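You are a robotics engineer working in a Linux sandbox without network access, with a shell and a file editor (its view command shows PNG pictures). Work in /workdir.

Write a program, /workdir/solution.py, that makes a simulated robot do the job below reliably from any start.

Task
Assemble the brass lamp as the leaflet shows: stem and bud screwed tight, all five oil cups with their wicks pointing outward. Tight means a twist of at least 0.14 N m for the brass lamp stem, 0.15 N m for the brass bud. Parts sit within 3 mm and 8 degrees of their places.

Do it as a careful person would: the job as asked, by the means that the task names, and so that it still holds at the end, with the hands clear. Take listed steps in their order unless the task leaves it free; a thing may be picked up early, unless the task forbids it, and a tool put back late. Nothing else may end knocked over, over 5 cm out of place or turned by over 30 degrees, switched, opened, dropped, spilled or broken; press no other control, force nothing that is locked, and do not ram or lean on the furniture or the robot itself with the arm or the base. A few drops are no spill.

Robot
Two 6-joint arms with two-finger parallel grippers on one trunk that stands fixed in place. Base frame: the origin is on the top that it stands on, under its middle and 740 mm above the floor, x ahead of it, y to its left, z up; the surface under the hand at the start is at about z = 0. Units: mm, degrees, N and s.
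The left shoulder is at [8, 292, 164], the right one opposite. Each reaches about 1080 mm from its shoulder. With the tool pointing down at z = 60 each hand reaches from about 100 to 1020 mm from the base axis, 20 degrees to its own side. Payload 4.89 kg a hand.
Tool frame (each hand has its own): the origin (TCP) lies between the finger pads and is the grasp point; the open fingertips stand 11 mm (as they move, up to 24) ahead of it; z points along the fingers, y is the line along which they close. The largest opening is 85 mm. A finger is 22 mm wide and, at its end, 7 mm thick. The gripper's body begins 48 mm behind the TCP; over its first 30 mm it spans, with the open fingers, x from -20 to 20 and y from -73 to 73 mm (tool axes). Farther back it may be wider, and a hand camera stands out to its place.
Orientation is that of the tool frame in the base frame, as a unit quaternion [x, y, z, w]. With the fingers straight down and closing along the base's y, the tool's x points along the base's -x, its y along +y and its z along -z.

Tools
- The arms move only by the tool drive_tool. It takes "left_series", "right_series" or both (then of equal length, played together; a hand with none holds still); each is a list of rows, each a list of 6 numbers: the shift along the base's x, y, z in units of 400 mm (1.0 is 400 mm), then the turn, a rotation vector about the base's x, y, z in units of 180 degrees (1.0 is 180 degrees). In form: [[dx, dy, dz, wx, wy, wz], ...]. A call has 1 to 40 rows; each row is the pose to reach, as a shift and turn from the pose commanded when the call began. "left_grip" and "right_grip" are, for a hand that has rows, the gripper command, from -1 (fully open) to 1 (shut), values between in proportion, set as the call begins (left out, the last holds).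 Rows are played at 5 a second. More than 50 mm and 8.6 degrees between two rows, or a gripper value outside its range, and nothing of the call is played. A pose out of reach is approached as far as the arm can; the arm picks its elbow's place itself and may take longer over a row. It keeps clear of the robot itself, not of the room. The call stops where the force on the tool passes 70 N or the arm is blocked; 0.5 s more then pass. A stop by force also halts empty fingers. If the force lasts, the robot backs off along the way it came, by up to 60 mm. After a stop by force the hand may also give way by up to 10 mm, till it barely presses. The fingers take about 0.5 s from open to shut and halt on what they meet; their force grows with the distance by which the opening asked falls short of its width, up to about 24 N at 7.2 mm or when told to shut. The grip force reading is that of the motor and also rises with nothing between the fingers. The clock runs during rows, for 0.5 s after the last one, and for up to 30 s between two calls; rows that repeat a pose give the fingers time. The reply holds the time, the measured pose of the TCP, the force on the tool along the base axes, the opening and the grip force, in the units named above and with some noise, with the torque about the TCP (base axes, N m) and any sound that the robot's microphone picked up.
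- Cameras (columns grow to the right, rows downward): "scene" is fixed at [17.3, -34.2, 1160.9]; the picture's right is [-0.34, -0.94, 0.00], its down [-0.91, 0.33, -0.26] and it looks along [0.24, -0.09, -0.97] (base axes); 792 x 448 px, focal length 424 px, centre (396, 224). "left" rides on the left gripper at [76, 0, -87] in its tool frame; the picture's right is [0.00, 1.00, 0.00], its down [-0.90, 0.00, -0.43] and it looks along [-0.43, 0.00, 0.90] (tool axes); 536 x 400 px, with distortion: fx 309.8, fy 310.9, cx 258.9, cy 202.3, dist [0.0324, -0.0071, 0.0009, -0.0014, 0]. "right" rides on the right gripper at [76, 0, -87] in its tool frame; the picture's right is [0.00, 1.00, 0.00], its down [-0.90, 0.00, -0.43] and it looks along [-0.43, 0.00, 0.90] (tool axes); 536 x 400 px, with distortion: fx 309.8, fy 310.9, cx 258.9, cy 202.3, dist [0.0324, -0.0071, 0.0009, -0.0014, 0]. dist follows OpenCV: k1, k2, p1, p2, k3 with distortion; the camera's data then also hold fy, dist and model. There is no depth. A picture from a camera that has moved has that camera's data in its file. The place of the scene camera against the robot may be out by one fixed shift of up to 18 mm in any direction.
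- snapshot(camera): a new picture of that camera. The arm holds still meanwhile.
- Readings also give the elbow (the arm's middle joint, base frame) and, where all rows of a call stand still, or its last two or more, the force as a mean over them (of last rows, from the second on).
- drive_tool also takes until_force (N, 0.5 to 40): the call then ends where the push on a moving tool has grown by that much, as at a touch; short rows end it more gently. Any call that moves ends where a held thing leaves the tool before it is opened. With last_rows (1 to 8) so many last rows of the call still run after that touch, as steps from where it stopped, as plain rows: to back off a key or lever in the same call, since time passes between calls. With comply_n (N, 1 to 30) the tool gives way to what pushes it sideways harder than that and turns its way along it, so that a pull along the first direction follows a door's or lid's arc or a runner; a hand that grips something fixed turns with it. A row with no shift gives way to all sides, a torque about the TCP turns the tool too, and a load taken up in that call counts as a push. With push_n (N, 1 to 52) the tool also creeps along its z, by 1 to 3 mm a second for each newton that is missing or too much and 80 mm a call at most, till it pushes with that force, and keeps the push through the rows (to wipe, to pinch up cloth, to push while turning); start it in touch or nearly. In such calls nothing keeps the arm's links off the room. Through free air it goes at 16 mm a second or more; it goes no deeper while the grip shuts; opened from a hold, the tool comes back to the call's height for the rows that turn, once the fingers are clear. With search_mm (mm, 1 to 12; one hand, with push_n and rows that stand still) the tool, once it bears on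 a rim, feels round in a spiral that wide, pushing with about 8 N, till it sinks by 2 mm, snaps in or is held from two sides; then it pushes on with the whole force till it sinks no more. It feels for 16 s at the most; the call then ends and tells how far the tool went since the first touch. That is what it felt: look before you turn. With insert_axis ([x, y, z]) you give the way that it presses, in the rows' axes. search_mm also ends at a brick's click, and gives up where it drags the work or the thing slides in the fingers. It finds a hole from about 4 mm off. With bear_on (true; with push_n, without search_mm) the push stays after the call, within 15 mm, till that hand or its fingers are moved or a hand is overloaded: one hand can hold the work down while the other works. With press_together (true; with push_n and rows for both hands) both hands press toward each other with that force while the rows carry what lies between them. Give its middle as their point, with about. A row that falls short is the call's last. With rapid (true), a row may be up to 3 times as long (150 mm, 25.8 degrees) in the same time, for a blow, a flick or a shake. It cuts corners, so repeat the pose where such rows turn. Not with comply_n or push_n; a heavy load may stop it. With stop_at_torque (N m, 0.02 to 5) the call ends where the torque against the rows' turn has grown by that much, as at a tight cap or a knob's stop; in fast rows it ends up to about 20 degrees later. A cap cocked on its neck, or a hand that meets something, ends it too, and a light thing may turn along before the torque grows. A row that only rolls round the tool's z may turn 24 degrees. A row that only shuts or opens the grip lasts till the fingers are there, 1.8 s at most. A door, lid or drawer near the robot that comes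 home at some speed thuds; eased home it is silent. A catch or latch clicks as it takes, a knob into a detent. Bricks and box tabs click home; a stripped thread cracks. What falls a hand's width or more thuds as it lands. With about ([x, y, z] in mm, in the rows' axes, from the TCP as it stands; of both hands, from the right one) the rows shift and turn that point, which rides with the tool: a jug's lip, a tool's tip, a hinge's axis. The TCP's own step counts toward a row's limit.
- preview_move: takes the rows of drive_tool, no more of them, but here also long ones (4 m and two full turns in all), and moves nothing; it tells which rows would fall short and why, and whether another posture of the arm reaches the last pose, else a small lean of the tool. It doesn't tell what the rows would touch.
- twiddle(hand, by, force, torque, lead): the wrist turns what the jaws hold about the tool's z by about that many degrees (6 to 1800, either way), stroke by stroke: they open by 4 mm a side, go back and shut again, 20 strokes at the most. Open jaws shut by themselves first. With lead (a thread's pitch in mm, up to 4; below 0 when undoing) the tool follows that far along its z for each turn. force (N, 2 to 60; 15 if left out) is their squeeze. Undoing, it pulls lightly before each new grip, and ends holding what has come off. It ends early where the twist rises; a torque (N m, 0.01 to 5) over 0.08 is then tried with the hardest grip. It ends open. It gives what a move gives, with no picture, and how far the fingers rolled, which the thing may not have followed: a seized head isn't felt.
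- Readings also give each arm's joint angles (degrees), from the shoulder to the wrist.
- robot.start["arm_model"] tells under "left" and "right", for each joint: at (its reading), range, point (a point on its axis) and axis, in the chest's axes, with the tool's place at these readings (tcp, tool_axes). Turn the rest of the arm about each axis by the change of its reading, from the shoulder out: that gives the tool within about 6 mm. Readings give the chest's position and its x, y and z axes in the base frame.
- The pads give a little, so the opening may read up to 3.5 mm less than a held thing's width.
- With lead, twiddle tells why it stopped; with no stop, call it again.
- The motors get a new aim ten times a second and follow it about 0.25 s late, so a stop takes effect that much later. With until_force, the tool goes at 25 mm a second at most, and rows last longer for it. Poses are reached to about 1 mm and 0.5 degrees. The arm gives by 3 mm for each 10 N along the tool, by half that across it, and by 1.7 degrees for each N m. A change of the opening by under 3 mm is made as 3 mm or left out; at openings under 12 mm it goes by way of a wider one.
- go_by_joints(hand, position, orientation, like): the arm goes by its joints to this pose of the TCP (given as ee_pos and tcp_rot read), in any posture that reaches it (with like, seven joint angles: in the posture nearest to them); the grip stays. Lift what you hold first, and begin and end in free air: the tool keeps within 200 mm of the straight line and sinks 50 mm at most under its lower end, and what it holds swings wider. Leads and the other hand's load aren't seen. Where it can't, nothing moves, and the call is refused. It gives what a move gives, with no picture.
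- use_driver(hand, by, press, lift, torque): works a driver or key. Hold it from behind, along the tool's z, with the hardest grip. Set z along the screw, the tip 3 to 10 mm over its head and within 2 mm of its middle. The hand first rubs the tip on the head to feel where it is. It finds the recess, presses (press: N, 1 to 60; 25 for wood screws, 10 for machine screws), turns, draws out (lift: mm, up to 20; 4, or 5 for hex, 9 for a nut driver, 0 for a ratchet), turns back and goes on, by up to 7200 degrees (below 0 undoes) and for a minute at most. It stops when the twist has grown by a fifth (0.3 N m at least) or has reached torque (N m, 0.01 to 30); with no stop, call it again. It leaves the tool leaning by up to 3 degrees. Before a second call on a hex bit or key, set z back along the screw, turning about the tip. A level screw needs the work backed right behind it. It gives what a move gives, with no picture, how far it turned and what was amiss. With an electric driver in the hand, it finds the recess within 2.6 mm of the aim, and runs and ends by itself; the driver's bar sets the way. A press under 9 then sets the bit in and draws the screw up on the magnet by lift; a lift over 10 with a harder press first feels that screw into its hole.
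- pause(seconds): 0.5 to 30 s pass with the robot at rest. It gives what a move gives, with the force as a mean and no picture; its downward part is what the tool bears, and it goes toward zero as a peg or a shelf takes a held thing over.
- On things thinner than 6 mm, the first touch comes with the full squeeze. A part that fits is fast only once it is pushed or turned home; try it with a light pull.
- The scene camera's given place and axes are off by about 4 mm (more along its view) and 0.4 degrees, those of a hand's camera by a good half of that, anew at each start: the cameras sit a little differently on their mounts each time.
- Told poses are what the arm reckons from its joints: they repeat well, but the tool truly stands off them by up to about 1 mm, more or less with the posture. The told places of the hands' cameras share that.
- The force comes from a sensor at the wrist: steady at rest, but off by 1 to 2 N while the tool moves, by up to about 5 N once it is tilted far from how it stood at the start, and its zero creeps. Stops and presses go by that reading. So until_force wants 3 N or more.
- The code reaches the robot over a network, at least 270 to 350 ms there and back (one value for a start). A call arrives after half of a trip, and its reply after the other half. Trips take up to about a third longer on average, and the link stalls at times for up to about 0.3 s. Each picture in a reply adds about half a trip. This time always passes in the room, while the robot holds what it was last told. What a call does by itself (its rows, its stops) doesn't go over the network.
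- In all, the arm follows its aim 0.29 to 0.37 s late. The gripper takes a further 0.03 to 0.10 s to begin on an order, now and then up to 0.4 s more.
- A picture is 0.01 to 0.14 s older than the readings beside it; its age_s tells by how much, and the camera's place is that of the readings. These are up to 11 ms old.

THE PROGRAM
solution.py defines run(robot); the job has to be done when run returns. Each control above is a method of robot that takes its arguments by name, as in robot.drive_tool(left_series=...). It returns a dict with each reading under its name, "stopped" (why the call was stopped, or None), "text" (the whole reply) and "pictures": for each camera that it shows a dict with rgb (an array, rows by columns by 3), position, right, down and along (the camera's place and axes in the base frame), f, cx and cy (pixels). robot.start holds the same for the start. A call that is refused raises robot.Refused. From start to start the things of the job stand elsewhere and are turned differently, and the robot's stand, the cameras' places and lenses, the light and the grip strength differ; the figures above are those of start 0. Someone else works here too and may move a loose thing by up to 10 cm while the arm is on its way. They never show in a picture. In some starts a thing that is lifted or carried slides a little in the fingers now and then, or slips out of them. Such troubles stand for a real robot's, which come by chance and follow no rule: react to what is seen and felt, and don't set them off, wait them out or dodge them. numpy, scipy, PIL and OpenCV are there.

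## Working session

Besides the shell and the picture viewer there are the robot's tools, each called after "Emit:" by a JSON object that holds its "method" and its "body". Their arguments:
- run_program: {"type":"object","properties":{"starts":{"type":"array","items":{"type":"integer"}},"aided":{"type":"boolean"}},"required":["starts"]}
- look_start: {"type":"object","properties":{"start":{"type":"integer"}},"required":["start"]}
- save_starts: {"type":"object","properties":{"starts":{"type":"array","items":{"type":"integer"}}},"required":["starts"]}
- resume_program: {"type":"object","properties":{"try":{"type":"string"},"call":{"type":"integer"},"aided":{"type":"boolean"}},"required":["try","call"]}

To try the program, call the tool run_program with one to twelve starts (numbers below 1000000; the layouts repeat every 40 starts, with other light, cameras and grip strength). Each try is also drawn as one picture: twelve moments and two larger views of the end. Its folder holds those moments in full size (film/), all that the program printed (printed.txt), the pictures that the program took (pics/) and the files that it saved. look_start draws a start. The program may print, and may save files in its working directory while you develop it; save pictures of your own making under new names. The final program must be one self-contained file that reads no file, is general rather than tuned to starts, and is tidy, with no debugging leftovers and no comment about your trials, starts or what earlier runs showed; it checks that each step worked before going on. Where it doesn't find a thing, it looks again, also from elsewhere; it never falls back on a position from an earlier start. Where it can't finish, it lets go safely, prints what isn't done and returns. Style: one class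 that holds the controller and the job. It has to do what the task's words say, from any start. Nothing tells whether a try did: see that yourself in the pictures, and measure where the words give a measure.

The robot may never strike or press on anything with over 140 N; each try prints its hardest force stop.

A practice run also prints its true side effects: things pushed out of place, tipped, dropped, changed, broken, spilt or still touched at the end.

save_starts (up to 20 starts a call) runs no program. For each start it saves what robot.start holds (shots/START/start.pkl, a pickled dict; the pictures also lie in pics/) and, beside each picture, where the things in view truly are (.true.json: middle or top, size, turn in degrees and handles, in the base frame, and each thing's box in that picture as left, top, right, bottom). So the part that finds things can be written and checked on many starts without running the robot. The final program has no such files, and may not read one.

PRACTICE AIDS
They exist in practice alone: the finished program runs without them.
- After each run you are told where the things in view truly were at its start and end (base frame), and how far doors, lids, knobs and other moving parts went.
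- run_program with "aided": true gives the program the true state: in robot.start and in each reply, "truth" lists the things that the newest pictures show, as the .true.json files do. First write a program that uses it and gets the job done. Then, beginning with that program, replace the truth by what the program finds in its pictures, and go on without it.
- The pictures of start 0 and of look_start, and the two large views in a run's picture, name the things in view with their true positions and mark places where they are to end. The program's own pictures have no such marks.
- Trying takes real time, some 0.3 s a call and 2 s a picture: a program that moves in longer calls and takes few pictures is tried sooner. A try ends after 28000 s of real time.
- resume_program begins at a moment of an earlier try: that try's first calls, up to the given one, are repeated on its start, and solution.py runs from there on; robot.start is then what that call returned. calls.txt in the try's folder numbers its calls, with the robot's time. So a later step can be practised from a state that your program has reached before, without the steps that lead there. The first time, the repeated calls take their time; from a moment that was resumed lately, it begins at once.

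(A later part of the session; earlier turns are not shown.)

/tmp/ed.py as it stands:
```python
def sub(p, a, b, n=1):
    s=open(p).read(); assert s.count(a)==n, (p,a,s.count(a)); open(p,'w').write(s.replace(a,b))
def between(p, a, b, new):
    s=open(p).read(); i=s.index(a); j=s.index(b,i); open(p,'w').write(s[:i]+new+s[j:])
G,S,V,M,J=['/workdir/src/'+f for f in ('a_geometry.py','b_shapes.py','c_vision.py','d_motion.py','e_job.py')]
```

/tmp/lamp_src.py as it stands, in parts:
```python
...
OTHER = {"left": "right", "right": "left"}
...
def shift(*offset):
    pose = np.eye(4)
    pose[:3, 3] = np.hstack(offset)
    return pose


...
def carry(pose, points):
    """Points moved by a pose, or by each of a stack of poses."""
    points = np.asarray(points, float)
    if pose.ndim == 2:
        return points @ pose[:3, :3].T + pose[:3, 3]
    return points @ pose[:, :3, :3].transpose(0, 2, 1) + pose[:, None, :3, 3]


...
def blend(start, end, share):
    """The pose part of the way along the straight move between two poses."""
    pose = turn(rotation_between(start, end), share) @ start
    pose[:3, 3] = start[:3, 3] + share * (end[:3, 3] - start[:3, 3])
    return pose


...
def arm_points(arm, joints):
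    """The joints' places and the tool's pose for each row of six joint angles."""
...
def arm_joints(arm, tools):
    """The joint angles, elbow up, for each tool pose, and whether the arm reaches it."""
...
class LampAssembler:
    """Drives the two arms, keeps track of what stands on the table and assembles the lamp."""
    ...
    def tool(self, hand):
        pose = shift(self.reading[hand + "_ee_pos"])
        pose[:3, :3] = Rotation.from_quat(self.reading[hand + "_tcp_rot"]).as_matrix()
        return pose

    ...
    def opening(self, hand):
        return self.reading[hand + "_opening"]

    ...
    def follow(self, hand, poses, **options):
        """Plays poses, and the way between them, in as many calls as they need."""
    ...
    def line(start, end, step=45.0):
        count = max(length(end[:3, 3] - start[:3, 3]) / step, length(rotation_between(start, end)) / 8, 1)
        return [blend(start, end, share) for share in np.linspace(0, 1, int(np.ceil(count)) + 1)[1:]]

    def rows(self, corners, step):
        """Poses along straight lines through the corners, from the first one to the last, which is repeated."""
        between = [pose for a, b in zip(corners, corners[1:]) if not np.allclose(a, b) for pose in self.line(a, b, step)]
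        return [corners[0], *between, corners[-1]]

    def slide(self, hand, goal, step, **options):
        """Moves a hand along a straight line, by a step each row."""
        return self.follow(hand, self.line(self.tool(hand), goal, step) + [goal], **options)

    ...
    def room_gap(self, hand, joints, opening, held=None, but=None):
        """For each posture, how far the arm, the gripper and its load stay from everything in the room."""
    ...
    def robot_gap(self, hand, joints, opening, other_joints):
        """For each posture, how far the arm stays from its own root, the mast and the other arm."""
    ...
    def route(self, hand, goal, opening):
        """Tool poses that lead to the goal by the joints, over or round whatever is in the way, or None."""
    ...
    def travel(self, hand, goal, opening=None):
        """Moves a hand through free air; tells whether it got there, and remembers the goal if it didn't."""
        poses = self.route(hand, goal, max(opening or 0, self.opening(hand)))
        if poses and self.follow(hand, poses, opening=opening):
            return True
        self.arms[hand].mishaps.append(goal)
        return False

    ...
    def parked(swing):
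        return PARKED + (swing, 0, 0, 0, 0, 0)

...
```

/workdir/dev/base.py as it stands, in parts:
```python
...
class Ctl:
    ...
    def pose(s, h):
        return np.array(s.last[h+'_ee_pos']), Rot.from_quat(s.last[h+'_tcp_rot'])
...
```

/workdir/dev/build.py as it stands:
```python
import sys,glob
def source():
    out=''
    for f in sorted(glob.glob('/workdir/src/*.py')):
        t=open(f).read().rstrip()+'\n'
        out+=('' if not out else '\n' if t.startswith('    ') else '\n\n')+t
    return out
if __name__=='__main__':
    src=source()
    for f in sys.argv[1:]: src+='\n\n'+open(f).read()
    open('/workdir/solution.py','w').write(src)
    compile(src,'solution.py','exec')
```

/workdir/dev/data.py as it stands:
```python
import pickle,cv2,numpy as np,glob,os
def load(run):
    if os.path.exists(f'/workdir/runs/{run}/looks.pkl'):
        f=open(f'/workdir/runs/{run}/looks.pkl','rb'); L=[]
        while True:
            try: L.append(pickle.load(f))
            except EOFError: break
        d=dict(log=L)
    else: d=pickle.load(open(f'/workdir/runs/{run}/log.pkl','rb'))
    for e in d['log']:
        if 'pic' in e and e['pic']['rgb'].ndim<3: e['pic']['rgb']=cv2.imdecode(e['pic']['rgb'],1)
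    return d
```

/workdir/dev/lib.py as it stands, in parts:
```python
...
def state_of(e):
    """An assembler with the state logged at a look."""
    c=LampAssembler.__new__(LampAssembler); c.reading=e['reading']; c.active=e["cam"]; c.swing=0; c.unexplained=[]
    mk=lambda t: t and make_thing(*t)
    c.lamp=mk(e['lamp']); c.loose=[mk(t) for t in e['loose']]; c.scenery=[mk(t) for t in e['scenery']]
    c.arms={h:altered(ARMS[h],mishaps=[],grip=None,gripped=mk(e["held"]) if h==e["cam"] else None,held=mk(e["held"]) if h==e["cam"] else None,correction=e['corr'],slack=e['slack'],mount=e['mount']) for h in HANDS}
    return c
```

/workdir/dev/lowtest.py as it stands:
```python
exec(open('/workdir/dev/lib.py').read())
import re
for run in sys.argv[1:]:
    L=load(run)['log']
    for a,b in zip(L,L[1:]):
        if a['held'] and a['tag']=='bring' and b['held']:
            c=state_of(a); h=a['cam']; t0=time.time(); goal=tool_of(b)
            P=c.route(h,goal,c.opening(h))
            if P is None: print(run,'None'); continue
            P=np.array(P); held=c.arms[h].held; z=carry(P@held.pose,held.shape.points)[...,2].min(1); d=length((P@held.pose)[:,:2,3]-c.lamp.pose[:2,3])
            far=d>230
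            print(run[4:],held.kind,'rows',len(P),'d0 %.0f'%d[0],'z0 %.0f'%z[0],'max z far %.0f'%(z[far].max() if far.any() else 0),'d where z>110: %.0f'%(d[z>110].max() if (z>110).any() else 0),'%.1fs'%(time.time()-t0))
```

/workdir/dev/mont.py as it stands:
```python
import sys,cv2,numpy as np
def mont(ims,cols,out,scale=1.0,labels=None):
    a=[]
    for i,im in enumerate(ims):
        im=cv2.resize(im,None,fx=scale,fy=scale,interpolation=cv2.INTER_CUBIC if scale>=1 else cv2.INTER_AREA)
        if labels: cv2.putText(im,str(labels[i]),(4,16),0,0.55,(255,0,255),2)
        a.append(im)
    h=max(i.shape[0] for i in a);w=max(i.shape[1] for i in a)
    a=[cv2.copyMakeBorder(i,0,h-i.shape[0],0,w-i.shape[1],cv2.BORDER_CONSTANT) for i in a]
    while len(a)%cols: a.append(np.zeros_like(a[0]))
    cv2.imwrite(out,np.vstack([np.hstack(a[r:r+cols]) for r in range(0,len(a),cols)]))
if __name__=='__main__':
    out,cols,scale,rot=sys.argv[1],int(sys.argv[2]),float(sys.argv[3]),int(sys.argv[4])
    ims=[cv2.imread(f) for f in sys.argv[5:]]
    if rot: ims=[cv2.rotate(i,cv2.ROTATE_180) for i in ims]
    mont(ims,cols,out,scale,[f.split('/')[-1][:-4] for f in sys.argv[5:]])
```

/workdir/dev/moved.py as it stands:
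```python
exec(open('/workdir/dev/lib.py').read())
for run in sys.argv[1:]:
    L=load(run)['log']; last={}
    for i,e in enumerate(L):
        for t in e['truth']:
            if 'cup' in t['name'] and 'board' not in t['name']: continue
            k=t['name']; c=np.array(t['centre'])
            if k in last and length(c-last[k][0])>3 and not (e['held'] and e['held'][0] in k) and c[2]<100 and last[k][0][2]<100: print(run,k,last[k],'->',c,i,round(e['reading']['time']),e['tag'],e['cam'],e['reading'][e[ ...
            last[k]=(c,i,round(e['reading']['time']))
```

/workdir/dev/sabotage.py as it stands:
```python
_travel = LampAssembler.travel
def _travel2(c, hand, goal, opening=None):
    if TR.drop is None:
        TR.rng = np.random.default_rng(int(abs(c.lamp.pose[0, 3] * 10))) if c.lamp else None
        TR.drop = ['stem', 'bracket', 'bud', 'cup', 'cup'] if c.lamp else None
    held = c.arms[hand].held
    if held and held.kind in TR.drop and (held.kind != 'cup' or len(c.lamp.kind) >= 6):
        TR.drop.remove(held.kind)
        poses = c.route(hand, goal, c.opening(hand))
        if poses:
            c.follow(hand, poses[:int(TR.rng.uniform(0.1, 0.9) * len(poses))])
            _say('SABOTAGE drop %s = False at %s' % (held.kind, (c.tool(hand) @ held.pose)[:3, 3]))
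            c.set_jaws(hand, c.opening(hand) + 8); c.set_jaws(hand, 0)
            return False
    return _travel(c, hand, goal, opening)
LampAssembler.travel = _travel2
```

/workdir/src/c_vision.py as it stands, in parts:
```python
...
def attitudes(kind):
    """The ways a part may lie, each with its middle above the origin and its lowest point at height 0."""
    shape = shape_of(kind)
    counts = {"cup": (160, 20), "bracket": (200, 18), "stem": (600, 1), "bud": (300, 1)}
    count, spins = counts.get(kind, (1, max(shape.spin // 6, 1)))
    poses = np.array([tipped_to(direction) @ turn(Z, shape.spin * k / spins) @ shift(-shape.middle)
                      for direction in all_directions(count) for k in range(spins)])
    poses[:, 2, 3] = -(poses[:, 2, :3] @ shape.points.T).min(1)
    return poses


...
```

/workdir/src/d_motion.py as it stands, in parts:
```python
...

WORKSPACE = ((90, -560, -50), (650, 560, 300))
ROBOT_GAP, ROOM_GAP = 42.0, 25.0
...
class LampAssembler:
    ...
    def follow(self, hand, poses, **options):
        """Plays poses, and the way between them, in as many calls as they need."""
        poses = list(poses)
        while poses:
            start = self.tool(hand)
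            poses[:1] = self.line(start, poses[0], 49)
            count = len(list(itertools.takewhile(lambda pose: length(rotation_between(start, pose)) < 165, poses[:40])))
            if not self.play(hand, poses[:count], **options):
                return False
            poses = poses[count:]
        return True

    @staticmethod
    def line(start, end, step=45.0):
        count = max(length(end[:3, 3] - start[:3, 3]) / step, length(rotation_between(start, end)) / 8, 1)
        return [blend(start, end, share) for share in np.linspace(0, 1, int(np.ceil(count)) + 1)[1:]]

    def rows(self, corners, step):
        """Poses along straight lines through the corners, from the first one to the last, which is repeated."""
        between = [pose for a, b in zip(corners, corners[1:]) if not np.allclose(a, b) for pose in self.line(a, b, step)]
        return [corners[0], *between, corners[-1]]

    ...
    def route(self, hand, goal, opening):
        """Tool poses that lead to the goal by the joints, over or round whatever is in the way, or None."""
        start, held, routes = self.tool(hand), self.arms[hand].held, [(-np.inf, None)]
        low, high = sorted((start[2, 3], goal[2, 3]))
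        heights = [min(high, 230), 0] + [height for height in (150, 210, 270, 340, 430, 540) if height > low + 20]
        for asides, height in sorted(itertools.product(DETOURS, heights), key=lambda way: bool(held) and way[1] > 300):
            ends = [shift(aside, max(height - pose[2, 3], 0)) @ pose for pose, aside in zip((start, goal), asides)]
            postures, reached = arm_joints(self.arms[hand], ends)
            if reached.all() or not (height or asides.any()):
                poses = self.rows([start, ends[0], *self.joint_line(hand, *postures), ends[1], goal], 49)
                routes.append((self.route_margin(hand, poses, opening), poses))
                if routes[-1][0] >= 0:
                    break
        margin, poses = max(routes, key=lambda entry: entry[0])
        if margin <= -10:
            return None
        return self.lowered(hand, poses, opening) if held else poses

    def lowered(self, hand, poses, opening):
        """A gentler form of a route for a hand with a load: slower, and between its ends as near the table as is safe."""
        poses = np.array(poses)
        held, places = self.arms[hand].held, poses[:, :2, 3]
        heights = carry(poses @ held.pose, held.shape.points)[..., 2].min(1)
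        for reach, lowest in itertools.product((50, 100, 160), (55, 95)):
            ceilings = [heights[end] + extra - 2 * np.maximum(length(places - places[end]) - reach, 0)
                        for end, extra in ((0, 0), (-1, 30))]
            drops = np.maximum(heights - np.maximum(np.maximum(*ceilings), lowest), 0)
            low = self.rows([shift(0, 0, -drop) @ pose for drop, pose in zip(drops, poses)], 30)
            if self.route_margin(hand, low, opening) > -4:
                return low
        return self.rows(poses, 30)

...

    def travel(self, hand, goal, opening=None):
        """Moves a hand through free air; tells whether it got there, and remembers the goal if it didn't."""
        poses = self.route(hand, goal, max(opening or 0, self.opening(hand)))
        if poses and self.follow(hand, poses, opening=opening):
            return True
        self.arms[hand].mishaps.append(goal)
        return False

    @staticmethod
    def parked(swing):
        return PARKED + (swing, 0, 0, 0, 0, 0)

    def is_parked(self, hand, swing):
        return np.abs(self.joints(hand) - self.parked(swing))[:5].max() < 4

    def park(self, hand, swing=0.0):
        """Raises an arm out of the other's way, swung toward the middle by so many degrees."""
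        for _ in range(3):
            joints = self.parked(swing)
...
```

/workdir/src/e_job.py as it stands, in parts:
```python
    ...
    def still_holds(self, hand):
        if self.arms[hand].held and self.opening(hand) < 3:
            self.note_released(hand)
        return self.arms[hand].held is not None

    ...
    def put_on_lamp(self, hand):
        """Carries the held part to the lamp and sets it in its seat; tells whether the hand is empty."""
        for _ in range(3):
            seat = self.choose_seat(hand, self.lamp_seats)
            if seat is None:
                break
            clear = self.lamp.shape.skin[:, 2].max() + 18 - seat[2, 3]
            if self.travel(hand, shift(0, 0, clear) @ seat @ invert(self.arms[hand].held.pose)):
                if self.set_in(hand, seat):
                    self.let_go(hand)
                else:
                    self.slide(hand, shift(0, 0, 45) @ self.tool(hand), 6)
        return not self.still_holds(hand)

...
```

Emit:
{"method": "run_program", "body": {"starts": [96,99,110,113,114,115,117], "aided": true}}

```text
start 96: the program ran to its end; ended at 1418 s after 444 calls; force stops 0; side effects: none; picture: runs/035_start96/film.png
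truly, at the start (base frame, mm): brass lamp foot middle [292.0, 49.0, 24.0], turned -79.0 degrees; five-armed brass bracket middle [339.0, 349.0, 33.0], turned -78.0 degrees; brass oil cup middle [58.0, -130.0, 15.0], turned -28.0 degrees; brass oil cup middle [232.0, -128.0, 15.0], turned -12.0 degrees; brass oil cup middle [326.0, -245.0, 24.0], turned -90.0 degrees; brass oil cup middle [420.0, -84.0, 15.0], turned -1.0 degrees; brass oil cup middle [497.0, -363.0, 9.0], turned 35.0 degrees; brass lamp stem middle [231.0, 255.0, 80.0], turned -78.0 degrees; brass bud middle [209.0, 363.0, 42.0], turned -78.0 degrees; brass lamp leaflet middle [601.0, 58.0, 133.0], turned -88.0 degrees; stem board middle [300.0, 341.0, 16.0], turned -78.0 degrees; oil cup board middle [330.0, -265.0, 10.0], turned -90.0 degrees
truly, at the end (base frame, mm): brass lamp foot middle [290.0, 48.0, 24.0], turned -85.0 degrees; five-armed brass bracket middle [283.0, 48.0, 134.0], turned -94.0 degrees; brass oil cup middle [217.0, 53.0, 145.0], turned -94.0 degrees; brass oil cup middle [262.0, -19.0, 145.0], turned -23.0 degrees; brass oil cup middle [273.0, 118.0, 145.0], turned -168.0 degrees; brass oil cup middle [344.0, 1.0, 145.0], turned 50.0 degrees; brass oil cup middle [350.0, 86.0, 145.0], turned 123.0 degrees; brass lamp stem middle [290.0, 48.0, 96.0], turned -107.0 degrees; brass bud middle [290.0, 48.0, 169.0], turned -60.0 degrees
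The lamp is assembled.
cpu 120 s, 549 MB, 134 looks

start 99: the program ran to its end; ended at 1647 s after 537 calls; force stops 0; side effects: none; picture: runs/035_start99/film.png
truly, at the start (base frame, mm): brass lamp foot middle [289.0, 205.0, 24.0], turned -91.0 degrees; five-armed brass bracket middle [357.0, 477.0, 33.0], turned -92.0 degrees; brass oil cup middle [325.0, 36.0, 15.0], turned -52.0 degrees; brass oil cup middle [105.0, -165.0, 15.0], turned -170.0 degrees; brass oil cup middle [325.0, -95.0, 24.0], turned -90.0 degrees; brass oil cup middle [522.0, -105.0, 15.0], turned 41.0 degrees; brass oil cup middle [84.0, 120.0, 15.0], turned 138.0 degrees; brass lamp stem middle [230.0, 412.0, 80.0], turned -92.0 degrees; brass bud middle [234.0, 522.0, 42.0], turned -92.0 degrees; brass lamp leaflet middle [598.0, 181.0, 133.0], turned -90.0 degrees; stem board middle [318.0, 479.0, 16.0], turned -92.0 degrees; oil cup board middle [330.0, -115.0, 10.0], turned -90.0 degrees
truly, at the end (base frame, mm): brass lamp foot middle [288.0, 206.0, 24.0], turned -106.0 degrees; five-armed brass bracket middle [286.0, 212.0, 134.0], turned -161.0 degrees; brass oil cup middle [267.0, 136.0, 145.0], turned -17.0 degrees; brass oil cup middle [215.0, 204.0, 145.0], turned -89.0 degrees; brass oil cup middle [346.0, 250.0, 145.0], turned 128.0 degrees; brass oil cup middle [348.0, 165.0, 145.0], turned 55.0 degrees; brass oil cup middle [264.0, 274.0, 145.0], turned -161.0 degrees; brass lamp stem middle [288.0, 206.0, 96.0], turned 19.0 degrees; brass bud middle [288.0, 206.0, 169.0], turned -76.0 degrees
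The lamp is assembled.
cpu 156 s, 533 MB, 157 looks

start 110: the program ran to its end; ended at 2024 s after 506 calls; force stops 3, the hardest at 89 N; side effects: none; picture: runs/035_start110/film.png
truly, at the start (base frame, mm): brass lamp foot middle [307.0, 76.0, 24.0], turned -120.0 degrees; five-armed brass bracket middle [339.0, 398.0, 33.0], turned -82.0 degrees; brass oil cup middle [169.0, -118.0, 12.0], turned 19.0 degrees; brass oil cup middle [389.0, -62.0, 11.0], turned 102.0 degrees; brass oil cup middle [328.0, -185.0, 24.0], turned -89.0 degrees; brass oil cup middle [148.0, -14.0, 15.0], turned -145.0 degrees; brass oil cup middle [171.0, -205.0, 15.0], turned 92.0 degrees; brass lamp stem middle [225.0, 312.0, 80.0], turned -82.0 degrees; brass bud middle [210.0, 421.0, 42.0], turned -82.0 degrees; brass lamp leaflet middle [600.0, 51.0, 133.0], turned -92.0 degrees; oil cup board middle [333.0, -205.0, 10.0], turned -89.0 degrees; stem board middle [300.0, 393.0, 16.0], turned -82.0 degrees
truly, at the end (base frame, mm): brass lamp foot middle [177.0, 182.0, 24.0], turned -103.0 degrees; five-armed brass bracket middle [178.0, 188.0, 134.0], turned -180.0 degrees; brass oil cup middle [169.0, -118.0, 12.0], turned 19.0 degrees; brass oil cup middle [389.0, -62.0, 11.0], turned 102.0 degrees; brass oil cup middle [328.0, -185.0, 24.0], turned -89.0 degrees; brass oil cup middle [108.0, 205.0, 145.0], turned -108.0 degrees; brass oil cup middle [171.0, -205.0, 15.0], turned 92.0 degrees; brass lamp stem middle [177.0, 182.0, 96.0], turned -98.0 degrees; brass bud middle [177.0, 182.0, 169.0], turned -107.0 degrees
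Not done; still to go on the lamp: cup, cup, cup, cup
cpu 465 s, 302 MB, 150 looks

start 113: the program ran to its end; ended at 875 s after 268 calls; force stops 1, the hardest at 73 N; side effects: none; picture: runs/035_start113/film.png
truly, at the start (base frame, mm): brass lamp foot middle [324.0, -19.0, 24.0], turned -101.0 degrees; five-armed brass bracket middle [349.0, 233.0, 33.0], turned -101.0 degrees; brass oil cup middle [423.0, -159.0, 15.0], turned -124.0 degrees; brass oil cup middle [325.0, -295.0, 24.0], turned -90.0 degrees; brass oil cup middle [493.0, -291.0, 14.0], turned -136.0 degrees; brass oil cup middle [303.0, -147.0, 15.0], turned 86.0 degrees; brass lamp stem middle [214.0, 188.0, 80.0], turned -101.0 degrees; brass bud middle [235.0, 296.0, 42.0], turned -101.0 degrees; brass lamp leaflet middle [610.0, -19.0, 133.0], turned -91.0 degrees; stem board middle [310.0, 240.0, 16.0], turned -101.0 degrees; oil cup board middle [330.0, -315.0, 10.0], turned -90.0 degrees
truly, at the end (base frame, mm): brass lamp foot middle [325.0, -19.0, 24.0], turned -116.0 degrees; five-armed brass bracket middle [427.0, 65.0, 18.0], turned 44.0 degrees; brass oil cup middle [423.0, -159.0, 15.0], turned -124.0 degrees; brass oil cup middle [325.0, -295.0, 24.0], turned -90.0 degrees; brass oil cup middle [493.0, -291.0, 14.0], turned -136.0 degrees; brass oil cup middle [303.0, -147.0, 15.0], turned 86.0 degrees; brass lamp stem middle [325.0, -19.0, 96.0], turned 2.0 degrees
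Not done; still to go on the lamp: bracket, bud, cup, cup, cup, cup, cup
cpu 112 s, 313 MB, 95 looks

start 114: the program ran to its end; ended at 1734 s after 545 calls; force stops 0; side effects: none; picture: runs/035_start114/film.png
truly, at the start (base frame, mm): brass lamp foot middle [274.0, -61.0, 24.0], turned -71.0 degrees; five-armed brass bracket middle [336.0, 268.0, 33.0], turned -84.0 degrees; brass oil cup middle [410.0, -148.0, 15.0], turned 91.0 degrees; brass oil cup middle [598.0, -291.0, 15.0], turned -25.0 degrees; brass oil cup middle [316.0, -310.0, 24.0], turned -90.0 degrees; brass oil cup middle [158.0, -310.0, 9.0], turned -42.0 degrees; brass oil cup middle [401.0, -360.0, 24.0], turned -90.0 degrees; brass lamp stem middle [219.0, 186.0, 80.0], turned -84.0 degrees; brass bud middle [208.0, 296.0, 42.0], turned -84.0 degrees; brass lamp leaflet middle [591.0, -4.0, 133.0], turned -94.0 degrees; oil cup board middle [320.0, -330.0, 10.0], turned -90.0 degrees
truly, at the end (base frame, mm): brass lamp foot middle [273.0, -60.0, 24.0], turned -73.0 degrees; five-armed brass bracket middle [271.0, -55.0, 134.0], turned -164.0 degrees; brass oil cup middle [329.0, -105.0, 145.0], turned 51.0 degrees; brass oil cup middle [248.0, -128.0, 145.0], turned -21.0 degrees; brass oil cup middle [253.0, 9.0, 145.0], turned -164.0 degrees; brass oil cup middle [200.0, -58.0, 145.0], turned -91.0 degrees; brass oil cup middle [332.0, -20.0, 145.0], turned 124.0 degrees; brass lamp stem middle [273.0, -60.0, 96.0], turned -135.0 degrees; brass bud middle [273.0, -60.0, 169.0], turned 145.0 degrees
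The lamp is assembled.
cpu 151 s, 553 MB, 154 looks

start 115: the program ran to its end; ended at 1460 s after 480 calls; force stops 0; side effects: samai cup was dropped, not set down; samai stem was dropped, not set down; samai bud was dropped, not set down; picture: runs/035_start115/film.png
truly, at the start (base frame, mm): brass lamp foot middle [267.0, -9.0, 24.0], turned -63.0 degrees; five-armed brass bracket middle [357.0, 279.0, 33.0], turned -80.0 degrees; brass oil cup middle [247.0, -161.0, 15.0], turned 172.0 degrees; brass oil cup middle [436.0, -110.0, 15.0], turned -155.0 degrees; brass oil cup middle [326.0, -295.0, 24.0], turned -90.0 degrees; brass oil cup middle [122.0, -197.0, 15.0], turned -117.0 degrees; brass oil cup middle [494.0, -385.0, 14.0], turned -137.0 degrees; brass lamp stem middle [248.0, 188.0, 80.0], turned -80.0 degrees; brass bud middle [228.0, 296.0, 42.0], turned -80.0 degrees; brass lamp leaflet middle [597.0, -42.0, 133.0], turned -89.0 degrees; oil cup board middle [330.0, -315.0, 10.0], turned -90.0 degrees
truly, at the end (base frame, mm): brass lamp foot middle [267.0, -7.0, 24.0], turned -67.0 degrees; five-armed brass bracket middle [261.0, -7.0, 134.0], turned -92.0 degrees; brass oil cup middle [246.0, 63.0, 145.0], turned -164.0 degrees; brass oil cup middle [326.0, 34.0, 145.0], turned 123.0 degrees; brass oil cup middle [242.0, -76.0, 145.0], turned -19.0 degrees; brass oil cup middle [194.0, -5.0, 145.0], turned -92.0 degrees; brass oil cup middle [324.0, -51.0, 145.0], turned 53.0 degrees; brass lamp stem middle [267.0, -7.0, 96.0], turned -19.0 degrees; brass bud middle [267.0, -7.0, 169.0], turned -109.0 degrees
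The lamp is assembled.
cpu 113 s, 538 MB, 133 looks

start 117: the program ran to its end; ended at 1807 s after 614 calls; force stops 1, the hardest at 78 N; side effects: none; picture: runs/035_start117/film.png
truly, at the start (base frame, mm): brass lamp foot middle [321.0, 59.0, 24.0], turned -94.0 degrees; five-armed brass bracket middle [345.0, 395.0, 33.0], turned -78.0 degrees; brass oil cup middle [407.0, -75.0, 9.0], turned 101.0 degrees; brass oil cup middle [54.0, -267.0, 15.0], turned -68.0 degrees; brass oil cup middle [325.0, -195.0, 24.0], turned -90.0 degrees; brass oil cup middle [491.0, -252.0, 15.0], turned -60.0 degrees; brass lamp stem middle [238.0, 301.0, 80.0], turned -78.0 degrees; brass bud middle [215.0, 409.0, 42.0], turned -78.0 degrees; brass lamp leaflet middle [599.0, 81.0, 133.0], turned -87.0 degrees; stem board middle [307.0, 387.0, 16.0], turned -78.0 degrees; oil cup board middle [330.0, -215.0, 10.0], turned -90.0 degrees
truly, at the end (base frame, mm): brass lamp foot middle [320.0, 59.0, 24.0], turned -111.0 degrees; five-armed brass bracket middle [324.0, 56.0, 134.0], turned 43.0 degrees; brass oil cup middle [386.0, 91.0, 145.0], turned 116.0 degrees; brass oil cup middle [286.0, -3.0, 145.0], turned -29.0 degrees; brass oil cup middle [249.0, 74.0, 145.0], turned -102.0 degrees; brass oil cup middle [370.0, 7.0, 145.0], turned 45.0 degrees; brass oil cup middle [311.0, 132.0, 145.0], turned -172.0 degrees; brass lamp stem middle [320.0, 59.0, 96.0], turned -150.0 degrees; brass bud middle [320.0, 59.0, 169.0], turned 8.0 degrees
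The lamp is assembled.
cpu 174 s, 541 MB, 166 looks
```

```bash
cd /workdir; for s in 110 113 117; do echo == $s; grep -n -E "SABOTAGE|force|70 N|N on" runs/035_start$s/trace.txt | grep -v "row's line" | cut -c1-200 | head -12; grep -i -E "stop|force" runs/035_start$s/printed.txt | head -3; done; python3 dev/moved.py 035_start110 | cut -c1-170 | head; head -5 runs/035_start110/calls.txt | cut -c1-200
```

```text
== 110
77: 153   30    SABOTAGE drop stem = False at [306.3  75.7  81.1]
274: 710   73    SABOTAGE drop bracket = False at [320.2 320.3  95.5]
363: 859   84    SABOTAGE drop bud = False at [209.3 296.3 167.5]
== 113
77: 154   32    SABOTAGE drop stem = False at [239.1 157.1  82.8]
214: 440   43    SABOTAGE drop bracket = False at [339.4  12.8 205. ]
== 117
75: 146   29    SABOTAGE drop stem = False at [291.4 239.3  54.4]
242: 499   45    SABOTAGE drop bracket = False at [366.3 169.7  69.6]
334: 608   52    SABOTAGE drop bud = False at [333.4 142.5 206.7]
805:1367  122    SABOTAGE drop cup = False at [ 324.7 -107.6  112.7]
849:1432  130    SABOTAGE drop cup = False at [ 490.  -231.2   57.2]
035_start110 brass lamp foot (array([307.,  76.,  24.]), 17, 148) -> [178. 182.  24.] 18 179 look_round left [162.8, 183.4, 167.4]
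035_start110 five-armed brass bracket (array([338., 399.,  95.]), 70, 708) -> [314. 319.  33.] 71 717 look_round left [304.7, 313.8, 151.2]
1 1.8 s drive_tool
2 3.5 s drive_tool
3 6.3 s drive_tool
4 8.9 s drive_tool
5 11.7 s drive_tool
```

```bash
cd /workdir && python3 dev/brief.py 035_start113 330 900 | cut -c1-140 | head -50
```

```text
378 twiddle 503.0
391 twiddle 0.0
395 screw = True
404 examine = stem[326.4 -19.6 36.5] L0.0 Y-3.0 <err [1.4 -0.6 0.5]>
404 misfit: socket 0 aside 0.2 above 0.3 turned 0.0
415 examine = bracket[355.9 231.1 19.9] L0.0 Y24.8 <err [0.7 -0.6 -0.1] -0>
415 plan: plan(left sw0 cost 0 pitch 0 w30 op48 lamp_seats)
440 SABOTAGE drop bracket = False at [339.4 12.8 205. ]
444 choose_seat: None
452 examine = None
452 > look_about [339.6 12.9 169.2]
470 look_about = None
482 examine = bracket[378.4 85.1 37.5] L177.3 Y-93.9 <truth [376.0, 90.0, 25.0] tilt 177>
482 plan: None
482 plan: None
482 > push bracket[378.4 85.1 37.5] L177.3 Y-93.9 <truth [376.0, 90.0, 25.0] tilt 177>
482 plan: push(right sw0 cost 29 move [39.8 -23. 0. ])
482 plan: push(right sw0 cost 26 move [44.4 -11.9 0. ])
482 plan: None
482 plan: None
505 > look_about [422.9 73.8 24.5]
527 look_about = None
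527 push = True
540 examine = bracket[411.3 80.3 29.8] L170.7 Y-10.3 <truth [406.0, 86.0, 18.0] tilt 171>
540 plan: None
540 plan: None
540 > push bracket[411.3 80.3 29.8] L170.7 Y-10.3 <truth [406.0, 86.0, 18.0] tilt 171>
540 plan: push(right sw0 cost 32 move [23.3 -23.3 0. ])
540 plan: None
540 plan: None
562 > look_about [433.2 58.5 17. ]
581 look_about = None
581 push = True
595 examine = bracket[431.9 59.9 30. ] L170.8 Y-10.1 <truth [427.0, 65.0, 18.0] tilt 171>
595 plan: None
595 plan: None
595 > push bracket[431.9 59.9 30. ] L170.8 Y-10.1 <truth [427.0, 65.0, 18.0] tilt 171>
595 push = False
605 examine = bracket[432. 60.1 29.9] L170.8 Y-10.1 <truth [427.0, 65.0, 18.0] tilt 171>
605 plan: None
605 plan: None
605 > push bracket[432. 60.1 29.9] L170.8 Y-10.1 <truth [427.0, 65.0, 18.0] tilt 171>
605 push = False
615 examine = bracket[432. 60. 29.9] L170.8 Y-10.1 <truth [427.0, 65.0, 18.0] tilt 171>
615 plan: None
615 plan: None
615 > push bracket[432. 60. 29.9] L170.8 Y-10.1 <truth [427.0, 65.0, 18.0] tilt 171>
615 push = False
624 examine = bracket[432. 60. 29.9] L170.8 Y-154.3 <truth [427.0, 65.0, 18.0] tilt 171>
624 plan: None
```

```bash
cd /workdir && sed -n 75,100p runs/035_start110/trace.txt | cut -c1-220 | grep -v recognise; echo; grep -n -E "F \[[^]]*[0-9]{2}\.[0-9]" runs/035_start11[037]/trace.txt | cut -c1-230 | head -20; grep -h "play" runs/035_start11[037]/trace.txt | grep -v "row's line" | sed 's/.*op [0-9.]* //' | sort | uniq -c
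```

```text
 148   30   > put_on_lamp left
 148   30    choose_seat () = pose[306.8  76.   36. ] tilt 180
 153   30    SABOTAGE drop stem = False at [306.3  75.7  81.1]
 154   30    set_jaws (left, 37.7) = None | [306.1, 72.6, 158.8] F [-0.2, -1.3, -0.1] op 38.0 
 156   30    set_jaws (left, 0) = None | [306.6, 72.9, 159.2] F [-0.1, -1.3, 0.1] op 9.6 
 156   30    choose_seat () = pose[306.8  76.   36. ] tilt 180
 158   30    play (left, [4]) = False | [307.1, 71.6, 152.0] F [-2.6, 0.8, 24.9] op 9.6 
 158   30    travel (left, pose[306.6  72.7 142.8] tilt 15, None) = False | [307.1, 71.6, 152.0] F [-2.6, 0.8, 24.9] op 9.6 
 158   30    choose_seat () = pose[306.8  76.   36. ] tilt 180
 161   30    play (left, [12]) = False | [310.5, 73.7, 151.7] F [-8.6, 3.6, 50.6] op 9.9 
 161   30    travel (left, pose[309.6  74.2 142.8] tilt 15, None) = False | [310.5, 73.7, 151.7] F [-8.6, 3.6, 50.6] op 9.9 
 161   30   put_on_lamp = False
 161   30   > put_down left
 161   30    choose_seat () = pose[170. 150.   0.] tilt 180
 163   30    play (left, [12]) = False | [276.0, 87.8, 151.7] F [-9.0, 2.4, 4.0] op 9.9  stop); the commanded pose is now the measured one
 163   30    travel (left, pose[171.5 147.  122.8] tilt 15, None) = False | [276.0, 87.8, 151.7] F [-9.0, 2.4, 4.0] op 9.9  stop); the commanded pose is now the measured one
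 163   30    choose_seat () = pose[200. 180.   0.] tilt 180
 166   30    play (left, [10]) = False | [211.4, 172.9, 152.0] F [-2.0, -0.1, 3.3] op 9.6  stop); the commanded pose is now the measured one
 166   30    travel (left, pose[203.2 178.9 122.8] tilt 15, None) = False | [211.4, 172.9, 152.0] F [-2.0, -0.1, 3.3] op 9.6  stop); the commanded pose is now the measured one
 166   30    choose_seat () = pose[170. 180.   0.] tilt 180
 169   30    play (left, [10]) = False | [177.4, 181.2, 152.1] F [-0.4, 1.0, 2.1] op 9.6  stop); the commanded pose is now the measured one
 169   30    travel (left, pose[173.  181.5 122.8] tilt 15, None) = False | [177.4, 181.2, 152.1] F [-0.4, 1.0, 2.1] op 9.6  stop); the commanded pose is now the measured one
 170   30    play (left, [40]) = False | [177.4, 181.2, 152.2] F [-0.7, 1.0, 1.1] op 9.6 es on the row's line, as far along as the tool got
 172   30    set_jaws (left, 48) = None | [177.4, 181.2, 152.1] F [-1.0, 1.3, 0.7] op 48.5 
 175   30   put_down = None
 175   30  bring = True

runs/035_start110/trace.txt:81: 158   30    play (left, [4]) = False | [307.1, 71.6, 152.0] F [-2.6, 0.8, 24.9] op 9.6 
runs/035_start110/trace.txt:82: 158   30    travel (left, pose[306.6  72.7 142.8] tilt 15, None) = False | [307.1, 71.6, 152.0] F [-2.6, 0.8, 24.9] op 9.6 
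runs/035_start110/trace.txt:84: 161   30    play (left, [12]) = False | [310.5, 73.7, 151.7] F [-8.6, 3.6, 50.6] op 9.9 
runs/035_start110/trace.txt:85: 161   30    travel (left, pose[309.6  74.2 142.8] tilt 15, None) = False | [310.5, 73.7, 151.7] F [-8.6, 3.6, 50.6] op 9.9 
runs/035_start113/trace.txt:88: 168   33    play (left, [5]) = False | [330.0, -24.2, 168.3] F [-0.6, -4.0, 55.6] op 7.6 
runs/035_start113/trace.txt:89: 168   33    travel (left, pose[326.5 -19.7 143. ] tilt 0, None) = False | [330.0, -24.2, 168.3] F [-0.6, -4.0, 55.6] op 7.6 
runs/035_start117/trace.txt:79: 153   29    play (left, [14]) = False | [328.3, 51.0, 166.7] F [7.4, -6.1, 57.7] op 7.6 
runs/035_start117/trace.txt:80: 153   29    travel (left, pose[321.4  57.4 142.7] tilt 15, None) = False | [328.3, 51.0, 166.7] F [7.4, -6.1, 57.7] op 7.6 
runs/035_start117/trace.txt:87: 160   29    play (left, [12]) = False | [174.0, 118.5, 131.8] F [-1.8, 2.2, 28.2] op 7.2 
runs/035_start117/trace.txt:88: 160   29    travel (left, pose[172.6 118.6 122.7] tilt 15, None) = False | [174.0, 118.5, 131.8] F [-1.8, 2.2, 28.2] op 7.2 
runs/035_start117/trace.txt:90: 163   29    play (left, [10]) = False | [176.3, 148.5, 131.5] F [1.8, -1.1, 48.5] op 8.8 
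runs/035_start117/trace.txt:91: 163   29    travel (left, pose[172.8 150.9 122.7] tilt 15, None) = False | [176.3, 148.5, 131.5] F [1.8, -1.1, 48.5] op 8.8 
     31 
      5  stop); the commanded pose is now the measured one
      2 e tool; the commanded pose is now the measured one
```

```bash
cd /workdir && python3 dev/brief.py 035_start110 1020 2030 | cut -c1-135 | awk 'NR<=12 || NR%6==0' | head -50; grep -n -B2 -A12 "stop)" runs/035_start117/trace.txt | head -5 | cut -c1-150; python3 dev/brief.py 035_start117 140 330 | cut -c1-135 | head -20; sed -n 80,90p runs/035_start113/trace.txt | cut -c1-150
```

```text
1081 twiddle 547.0
1093 twiddle 0.0
1097 screw = True
1105 examine = bud[177.9 182.9 146.6] L1.6 Y-0.3 <err [0.9 0.9 -0.4]>
1105 misfit: socket 0 aside 0.2 above -0.6 turned 1.8
1119 examine = cup[150. -16.5 -0.2] L0.0 Y125.0 <err [-0.6 1.2 -0.2] 0>
1119 plan: plan(left sw0 cost 10 pitch 15 w42 op58 lamp_seats)
1150 > feel_rim left, pose[112.6 201.7 162.8] tilt 15
1156 touch_down: [2.3 3.7 10.6]  touch 173.4
1156 feel_rim = pose[112.6 201.7 162.4] tilt 15
1160 touch_down: [0.3 0.1 0.5]  touch 162.9
1160 insert = True
1185 travel (left, pose[409.8 286. 612.8] tilt 0, None) = False | [184.2, -117.2, 94.9] F [0.0, -0.4, -0.8] op 85.1
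1224 plan: plan(right sw0 cost 40 pitch 45 w51 op66 lamp_seats)
1258 examine = cup[179.1 -112.8 1.6] L47.4 Y-79.8 <truth [169.0, -118.0, 12.0] tilt 47>
1287 pick = False
1323 reach_for = False
   ... 3 failed moves
1382 travel (left, pose[409.8 286. 612.8] tilt 0, None) = False | [165.0, -106.2, 158.5] F [0.1, 1.1, -0.6] op 85.1
1410 travel (left, pose[409.8 286. 612.8] tilt 0, None) = False | [184.4, -113.8, 98.0] F [0.1, 0.1, -0.4] op 85.1
1468 travel (left, pose[409.8 286. 612.8] tilt 0, None) = False | [271.2, -238.3, 444.3] F [0.5, 1.1, -0.9] op 85.1
   ... 3 failed moves
1566 travel (left, pose[409.8 286. 612.8] tilt 0, None) = False | [174.6, -112.3, 158.9] F [-1.5, 0.9, 0.3] op 85.1
1590 travel (left, pose[409.8 286. 612.8] tilt 0, None) = False | [166.2, -114.0, 98.6] F [0.2, 1.0, -0.5] op 85.1
1627 plan: plan(right sw0 cost 37 pitch 45 w51 op66 lamp_seats)
1665 examine = cup[179.1 -112.8 1.9] L47.5 Y-80.0 <truth [169.0, -118.0, 12.0] tilt 47>
1692 pick = False
1729 reach_for = False
   ... 3 failed moves
1835 examine = cup[179.2 -112.7 2. ] L47.4 Y-79.9 <truth [169.0, -118.0, 12.0] tilt 47>
1862 pick = False
1898 reach_for = False
   ... 3 failed moves
1953 travel (left, pose[409.8 286. 612.8] tilt 0, None) = False | [183.7, -113.8, 157.7] F [0.3, 0.2, -1.3] op 85.1
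1978 travel (left, pose[409.8 286. 612.8] tilt 0, None) = False | [166.6, -112.1, 100.1] F [-1.0, 0.8, 0.4] op 85.1
2006 choose_seat: None
80- 153   29    travel (left, pose[321.4  57.4 142.7] tilt 15, None) = False | [328.3, 51.0, 166.7] F [7.4, -6.1, 57.7] op 7.6 
81- 153   29    choose_seat () = pose[319.9  59.9  36. ] tilt 180
82: 156   29    play (left, [12]) = False | [322.4, 65.2, 168.3] F [0.1, -0.2, 1.7] op 7.6  stop); the commanded pose is now the measured one
83: 156   29    travel (left, pose[322.8  60.  142.7] tilt 15, None) = False | [322.4, 65.2, 168.3] F [0.1, -0.2, 1.7] op 7.6  stop); the commanded po
84- 156   29   put_on_lamp = False
146 SABOTAGE drop stem = False at [291.4 239.3 54.4]
153 play (left, [14]) = False | [328.3, 51.0, 166.7] F [7.4, -6.1, 57.7] op 7.6
153 travel (left, pose[321.4 57.4 142.7] tilt 15, None) = False | [328.3, 51.0, 166.7] F [7.4, -6.1, 57.7] op 7.6
   ... 4 failed moves
156 put_on_lamp = False
160 play (left, [12]) = False | [174.0, 118.5, 131.8] F [-1.8, 2.2, 28.2] op 7.2
160 travel (left, pose[172.6 118.6 122.7] tilt 15, None) = False | [174.0, 118.5, 131.8] F [-1.8, 2.2, 28.2] op 7.2
   ... 6 failed moves
177 examine = None
177 > look_about [165.2 3.4 62.5]
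196 look_about = None
210 examine = stem[186.2 91. 12.7] L88.5 Y-23.7 <truth [162.0, 35.0, 15.0] tilt 89>
210 plan: plan(left sw0 cost 57 pitch 90 w30 op48 lamp_seats)
248 > feel_rim left, pose[331.3 75.9 101. ] tilt 91
254 touch_down: [-4.2 2.3 11. ]  touch 112.0
254 feel_rim = pose[331.3 75.9 101. ] tilt 91
257 touch_down: [0.5 0.2 10.5]  touch 111.5
260 touch_down: [1.2 -0.6 10.8]  touch 111.8
263 touch_down: [-1.4 -0.3 10.5]  touch 111.5
267 touch_down: [0.3 2. 10.8]  touch 111.8
 159   32    choose_seat () = pose[325.8 -20.4  36. ] tilt 180
 162   32    look #18 left pose[328.2 -18.7 142.9] tilt 0
 162   32    > track_held left, view
 162   32     fit = stem[45.7  0.  63.5] lean 144.2 yaw 144.6 q 0.01 e -35
 162   33     track () = stem[54.8  2.5 59.2] lean 138.8 yaw 144.1 q 0.09 e -18
 162   33    track_held = False
 162   33    sight_seat () = None
 166   33    choose_seat () = pose[325.8 -20.4  36. ] tilt 180
 168   33    play (left, [5]) = False | [330.0, -24.2, 168.3] F [-0.6, -4.0, 55.6] op 7.6 
 168   33    travel (left, pose[326.5 -19.7 143. ] tilt 0, None) = False | [330.0, -24.2, 168.3] F [-0.6, -4.0, 55.6] op 7.6 
 168   33   put_on_lamp = False
```

```bash
cd /workdir && awk '$1>=1165 && $1<=1230' runs/035_start110/trace.txt | grep -E "look #|travel|route|play" | cut -c1-170; cat > /tmp/t.py <<'EOF'
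exec(open('/workdir/dev/lib.py').read())
_rm=LampAssembler.route_margin; N=[0]
def rm(self,hand,poses,opening):
    dense = np.array([pose for a, b in zip(poses, poses[1:]) for pose in (a, blend(a, b, 0.5))])
    joints, reached = arm_joints(self.arms[hand], dense)
    room = self.room_gap(hand, joints, opening, self.arms[hand].held); robot = self.robot_gap(hand, joints, opening, self.joints(OTHER[hand]))
    r=_rm(self,hand,poses,opening); k=room.argmin(); j=robot.argmin(); N[0]+=1
    if N[0]<9: print('  margin %.1f reached %d room0 %.0f min %.0f at %s robot0 %.0f min %.0f at %s'%(r,reached.all(),room[0],room[k],np.round(dense[k,:3,3]),robot[0],robot[j],np.round(dense[j,:3,3])))
    return r
LampAssembler.route_margin=rm
L=load('035_start110')['log']
e=[e for e in L if e['reading']['time']<1186][-1]
c=state_of(e); h='left'; print(e['reading']['time'],c.joints('left'),c.joints('right'),c.lamp.pose[:3,3])
j=c.parked(0); j[5]=np.clip(c.joints(h)[5],-100,100); P=c.route(h,arm_points(c.arms[h],j).tool[0],85); print(P is None,N)
EOF
python3 /tmp/t.py
```

```text
1168   96    look #100 left pose[112.8 202.8 233.4] tilt 14
1173   96    look #101 left pose[ 99.5 193.6 231.6] tilt 3
1179   98    look #102 left pose[ 166.9 -113.5   96.9] tilt 15
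1185   98    look #103 left pose[ 184.3 -116.8   94.8] tilt 3
1185  106     route (left, pose[409.8 286.  612.8] tilt 0, 85.1) = None
1185  106     travel (left, pose[409.8 286.  612.8] tilt 0, None) = False | [184.2, -117.2, 94.9] F [0.0, -0.4, -0.8] op 85.1 
1197  111     route (left, pose[409.8 286.  612.8] tilt 0, 85.1) = None
1197  111     travel (left, pose[409.8 286.  612.8] tilt 0, None) = False | [183.1, -117.3, 154.9] F [0.6, -0.5, -0.6] op 85.1 
1206  116     route (left, pose[409.8 286.  612.8] tilt 0, 85.1) = None
1206  116     travel (left, pose[409.8 286.  612.8] tilt 0, None) = False | [181.9, -117.6, 214.9] F [0.5, -0.3, -0.8] op 85.1 
1219  116    look #104 left pose[ 166.3 -111.3   99.8] tilt 14
1224  116    look #105 left pose[ 168.2 -111.4  100. ] tilt 15
1224  123     route (left, pose[409.8 286.  612.8] tilt 0, 85.1) = None
1224  123     travel (left, pose[409.8 286.  612.8] tilt 0, None) = False | [166.6, -112.7, 100.0] F [-0.9, 1.0, 0.8] op 85.1 
1185.2 [ 64.   16.5 110.7 128.2  92.4  63.9] [ 0.  -4.9 51.8 46.9 89.9 45.4] [177.11 182.75   0.13]
  margin -36.0 reached 1 room0 59 min -2 at [410. 286. 613.] robot0 56 min 56 at [ 184. -117.   95.]
  margin -61.9 reached 1 room0 59 min -2 at [410. 286. 613.] robot0 56 min 56 at [ 184. -117.   95.]
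  margin -52.3 reached 1 room0 59 min -2 at [410. 286. 613.] robot0 56 min 56 at [ 184. -117.   95.]
  margin -47.0 reached 1 room0 59 min -2 at [410. 286. 613.] robot0 56 min 56 at [ 184. -117.   95.]
  margin -30.6 reached 1 room0 59 min -2 at [410. 286. 613.] robot0 56 min 56 at [ 184. -117.   95.]
  margin -27.8 reached 1 room0 59 min -2 at [410. 286. 613.] robot0 56 min 56 at [ 184. -117.   95.]
  margin -16.9 reached 1 room0 59 min -2 at [410. 286. 613.] robot0 56 min 56 at [ 184. -117.   95.]
  margin -15.0 reached 1 room0 59 min -2 at [410. 286. 613.] robot0 56 min 56 at [ 184. -117.   95.]
True [598]
```

```bash
cd /workdir && cat > /tmp/e7.py <<'EOF'
exec(open('/tmp/ed.py').read())
between(M,'    def travel(','    @staticmethod\n    def parked','''    def travel(self, hand, goal, opening=None):
        """Moves a hand through free air; tells whether it got there, and remembers the goal if it didn't.

        A load may hang otherwise than thought, so it is carried gently and lifted clear of what it touches.
        """
        poses = self.route(hand, goal, max(opening or 0, self.opening(hand)))
        guard = {"until_force": 12} if self.arms[hand].held else {}
        if poses and self.follow(hand, poses, opening=opening, **guard):
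            return True
        self.arms[hand].mishaps.append(goal)
        if poses and self.still_holds(hand):
            self.lift(hand)
        return False

    def lift(self, hand):
        self.slide(hand, shift(0, 0, 45) @ self.tool(hand), 5, until_force=12)

''')
sub(J,"                    self.slide(hand, shift(0, 0, 45) @ self.tool(hand), 6)\n","                    self.lift(hand)\n")
sub(M,'''        """A gentler form of a route for a hand with a load: slower, and between its ends as near the table as is safe."""''',
'''        """A route for a hand with a load: between its ends as near the table as is safe, so that nothing falls far."""''')
sub(M,"for drop, pose in zip(drops, poses)], 30)","for drop, pose in zip(drops, poses)], 49)")
sub(M,'''        return self.rows(poses, 30)''','''        return poses''')
sub(M,'''        poses = np.array(poses)
        held, places = self.arms[hand].held, poses[:, :2, 3]
        heights = carry(poses @ held.pose,''','''        held, places = self.arms[hand].held, np.array(poses)[:, :2, 3]
        heights = carry(np.array(poses) @ held.pose,''')
sub(M,"goal], 49)","goal])")
sub(M,"zip(drops, poses)], 49)","zip(drops, poses)])")
sub(M,"def rows(self, corners, step)","def rows(self, corners)")
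sub(M,"self.line(a, b, step)]","self.line(a, b, LONGEST_ROW)]")
sub(M,"self.line(start, poses[0], 49)","self.line(start, poses[0], LONGEST_ROW)")
sub(M,"def line(start, end, step=45.0)","def line(start, end, step)")
sub(M,"WORKSPACE = ((90","LONGEST_ROW = 49.0\nWORKSPACE = ((90")
EOF
python3 /tmp/e7.py; grep -n "self.line(" src/*.py; python3 dev/lowtest.py 033_start105 | head -4; python3 dev/build.py dev/trace.py dev/sabotage.py
```

```text
src/d_motion.py:134:            poses[:1] = self.line(start, poses[0], LONGEST_ROW)
src/d_motion.py:148:        between = [pose for a, b in zip(corners, corners[1:]) if not np.allclose(a, b) for pose in self.line(a, b, LONGEST_ROW)]
src/d_motion.py:153:        return self.follow(hand, self.line(self.tool(hand), goal, step) + [goal], **options)
src/e_job.py:371:        self.follow(hand, self.line(self.tool(hand), raised, 6) + [shift(offset, above) @ goal] * 2)
start105 stem rows 12 d0 288 z0 83 max z far 83 d where z>110: 0 0.0s
start105 bracket rows 17 d0 361 z0 83 max z far 83 d where z>110: 96 0.1s
start105 bud rows 14 d0 387 z0 80 max z far 80 d where z>110: 137 0.0s
start105 cup rows 11 d0 237 z0 71 max z far 71 d where z>110: 161 0.0s
```

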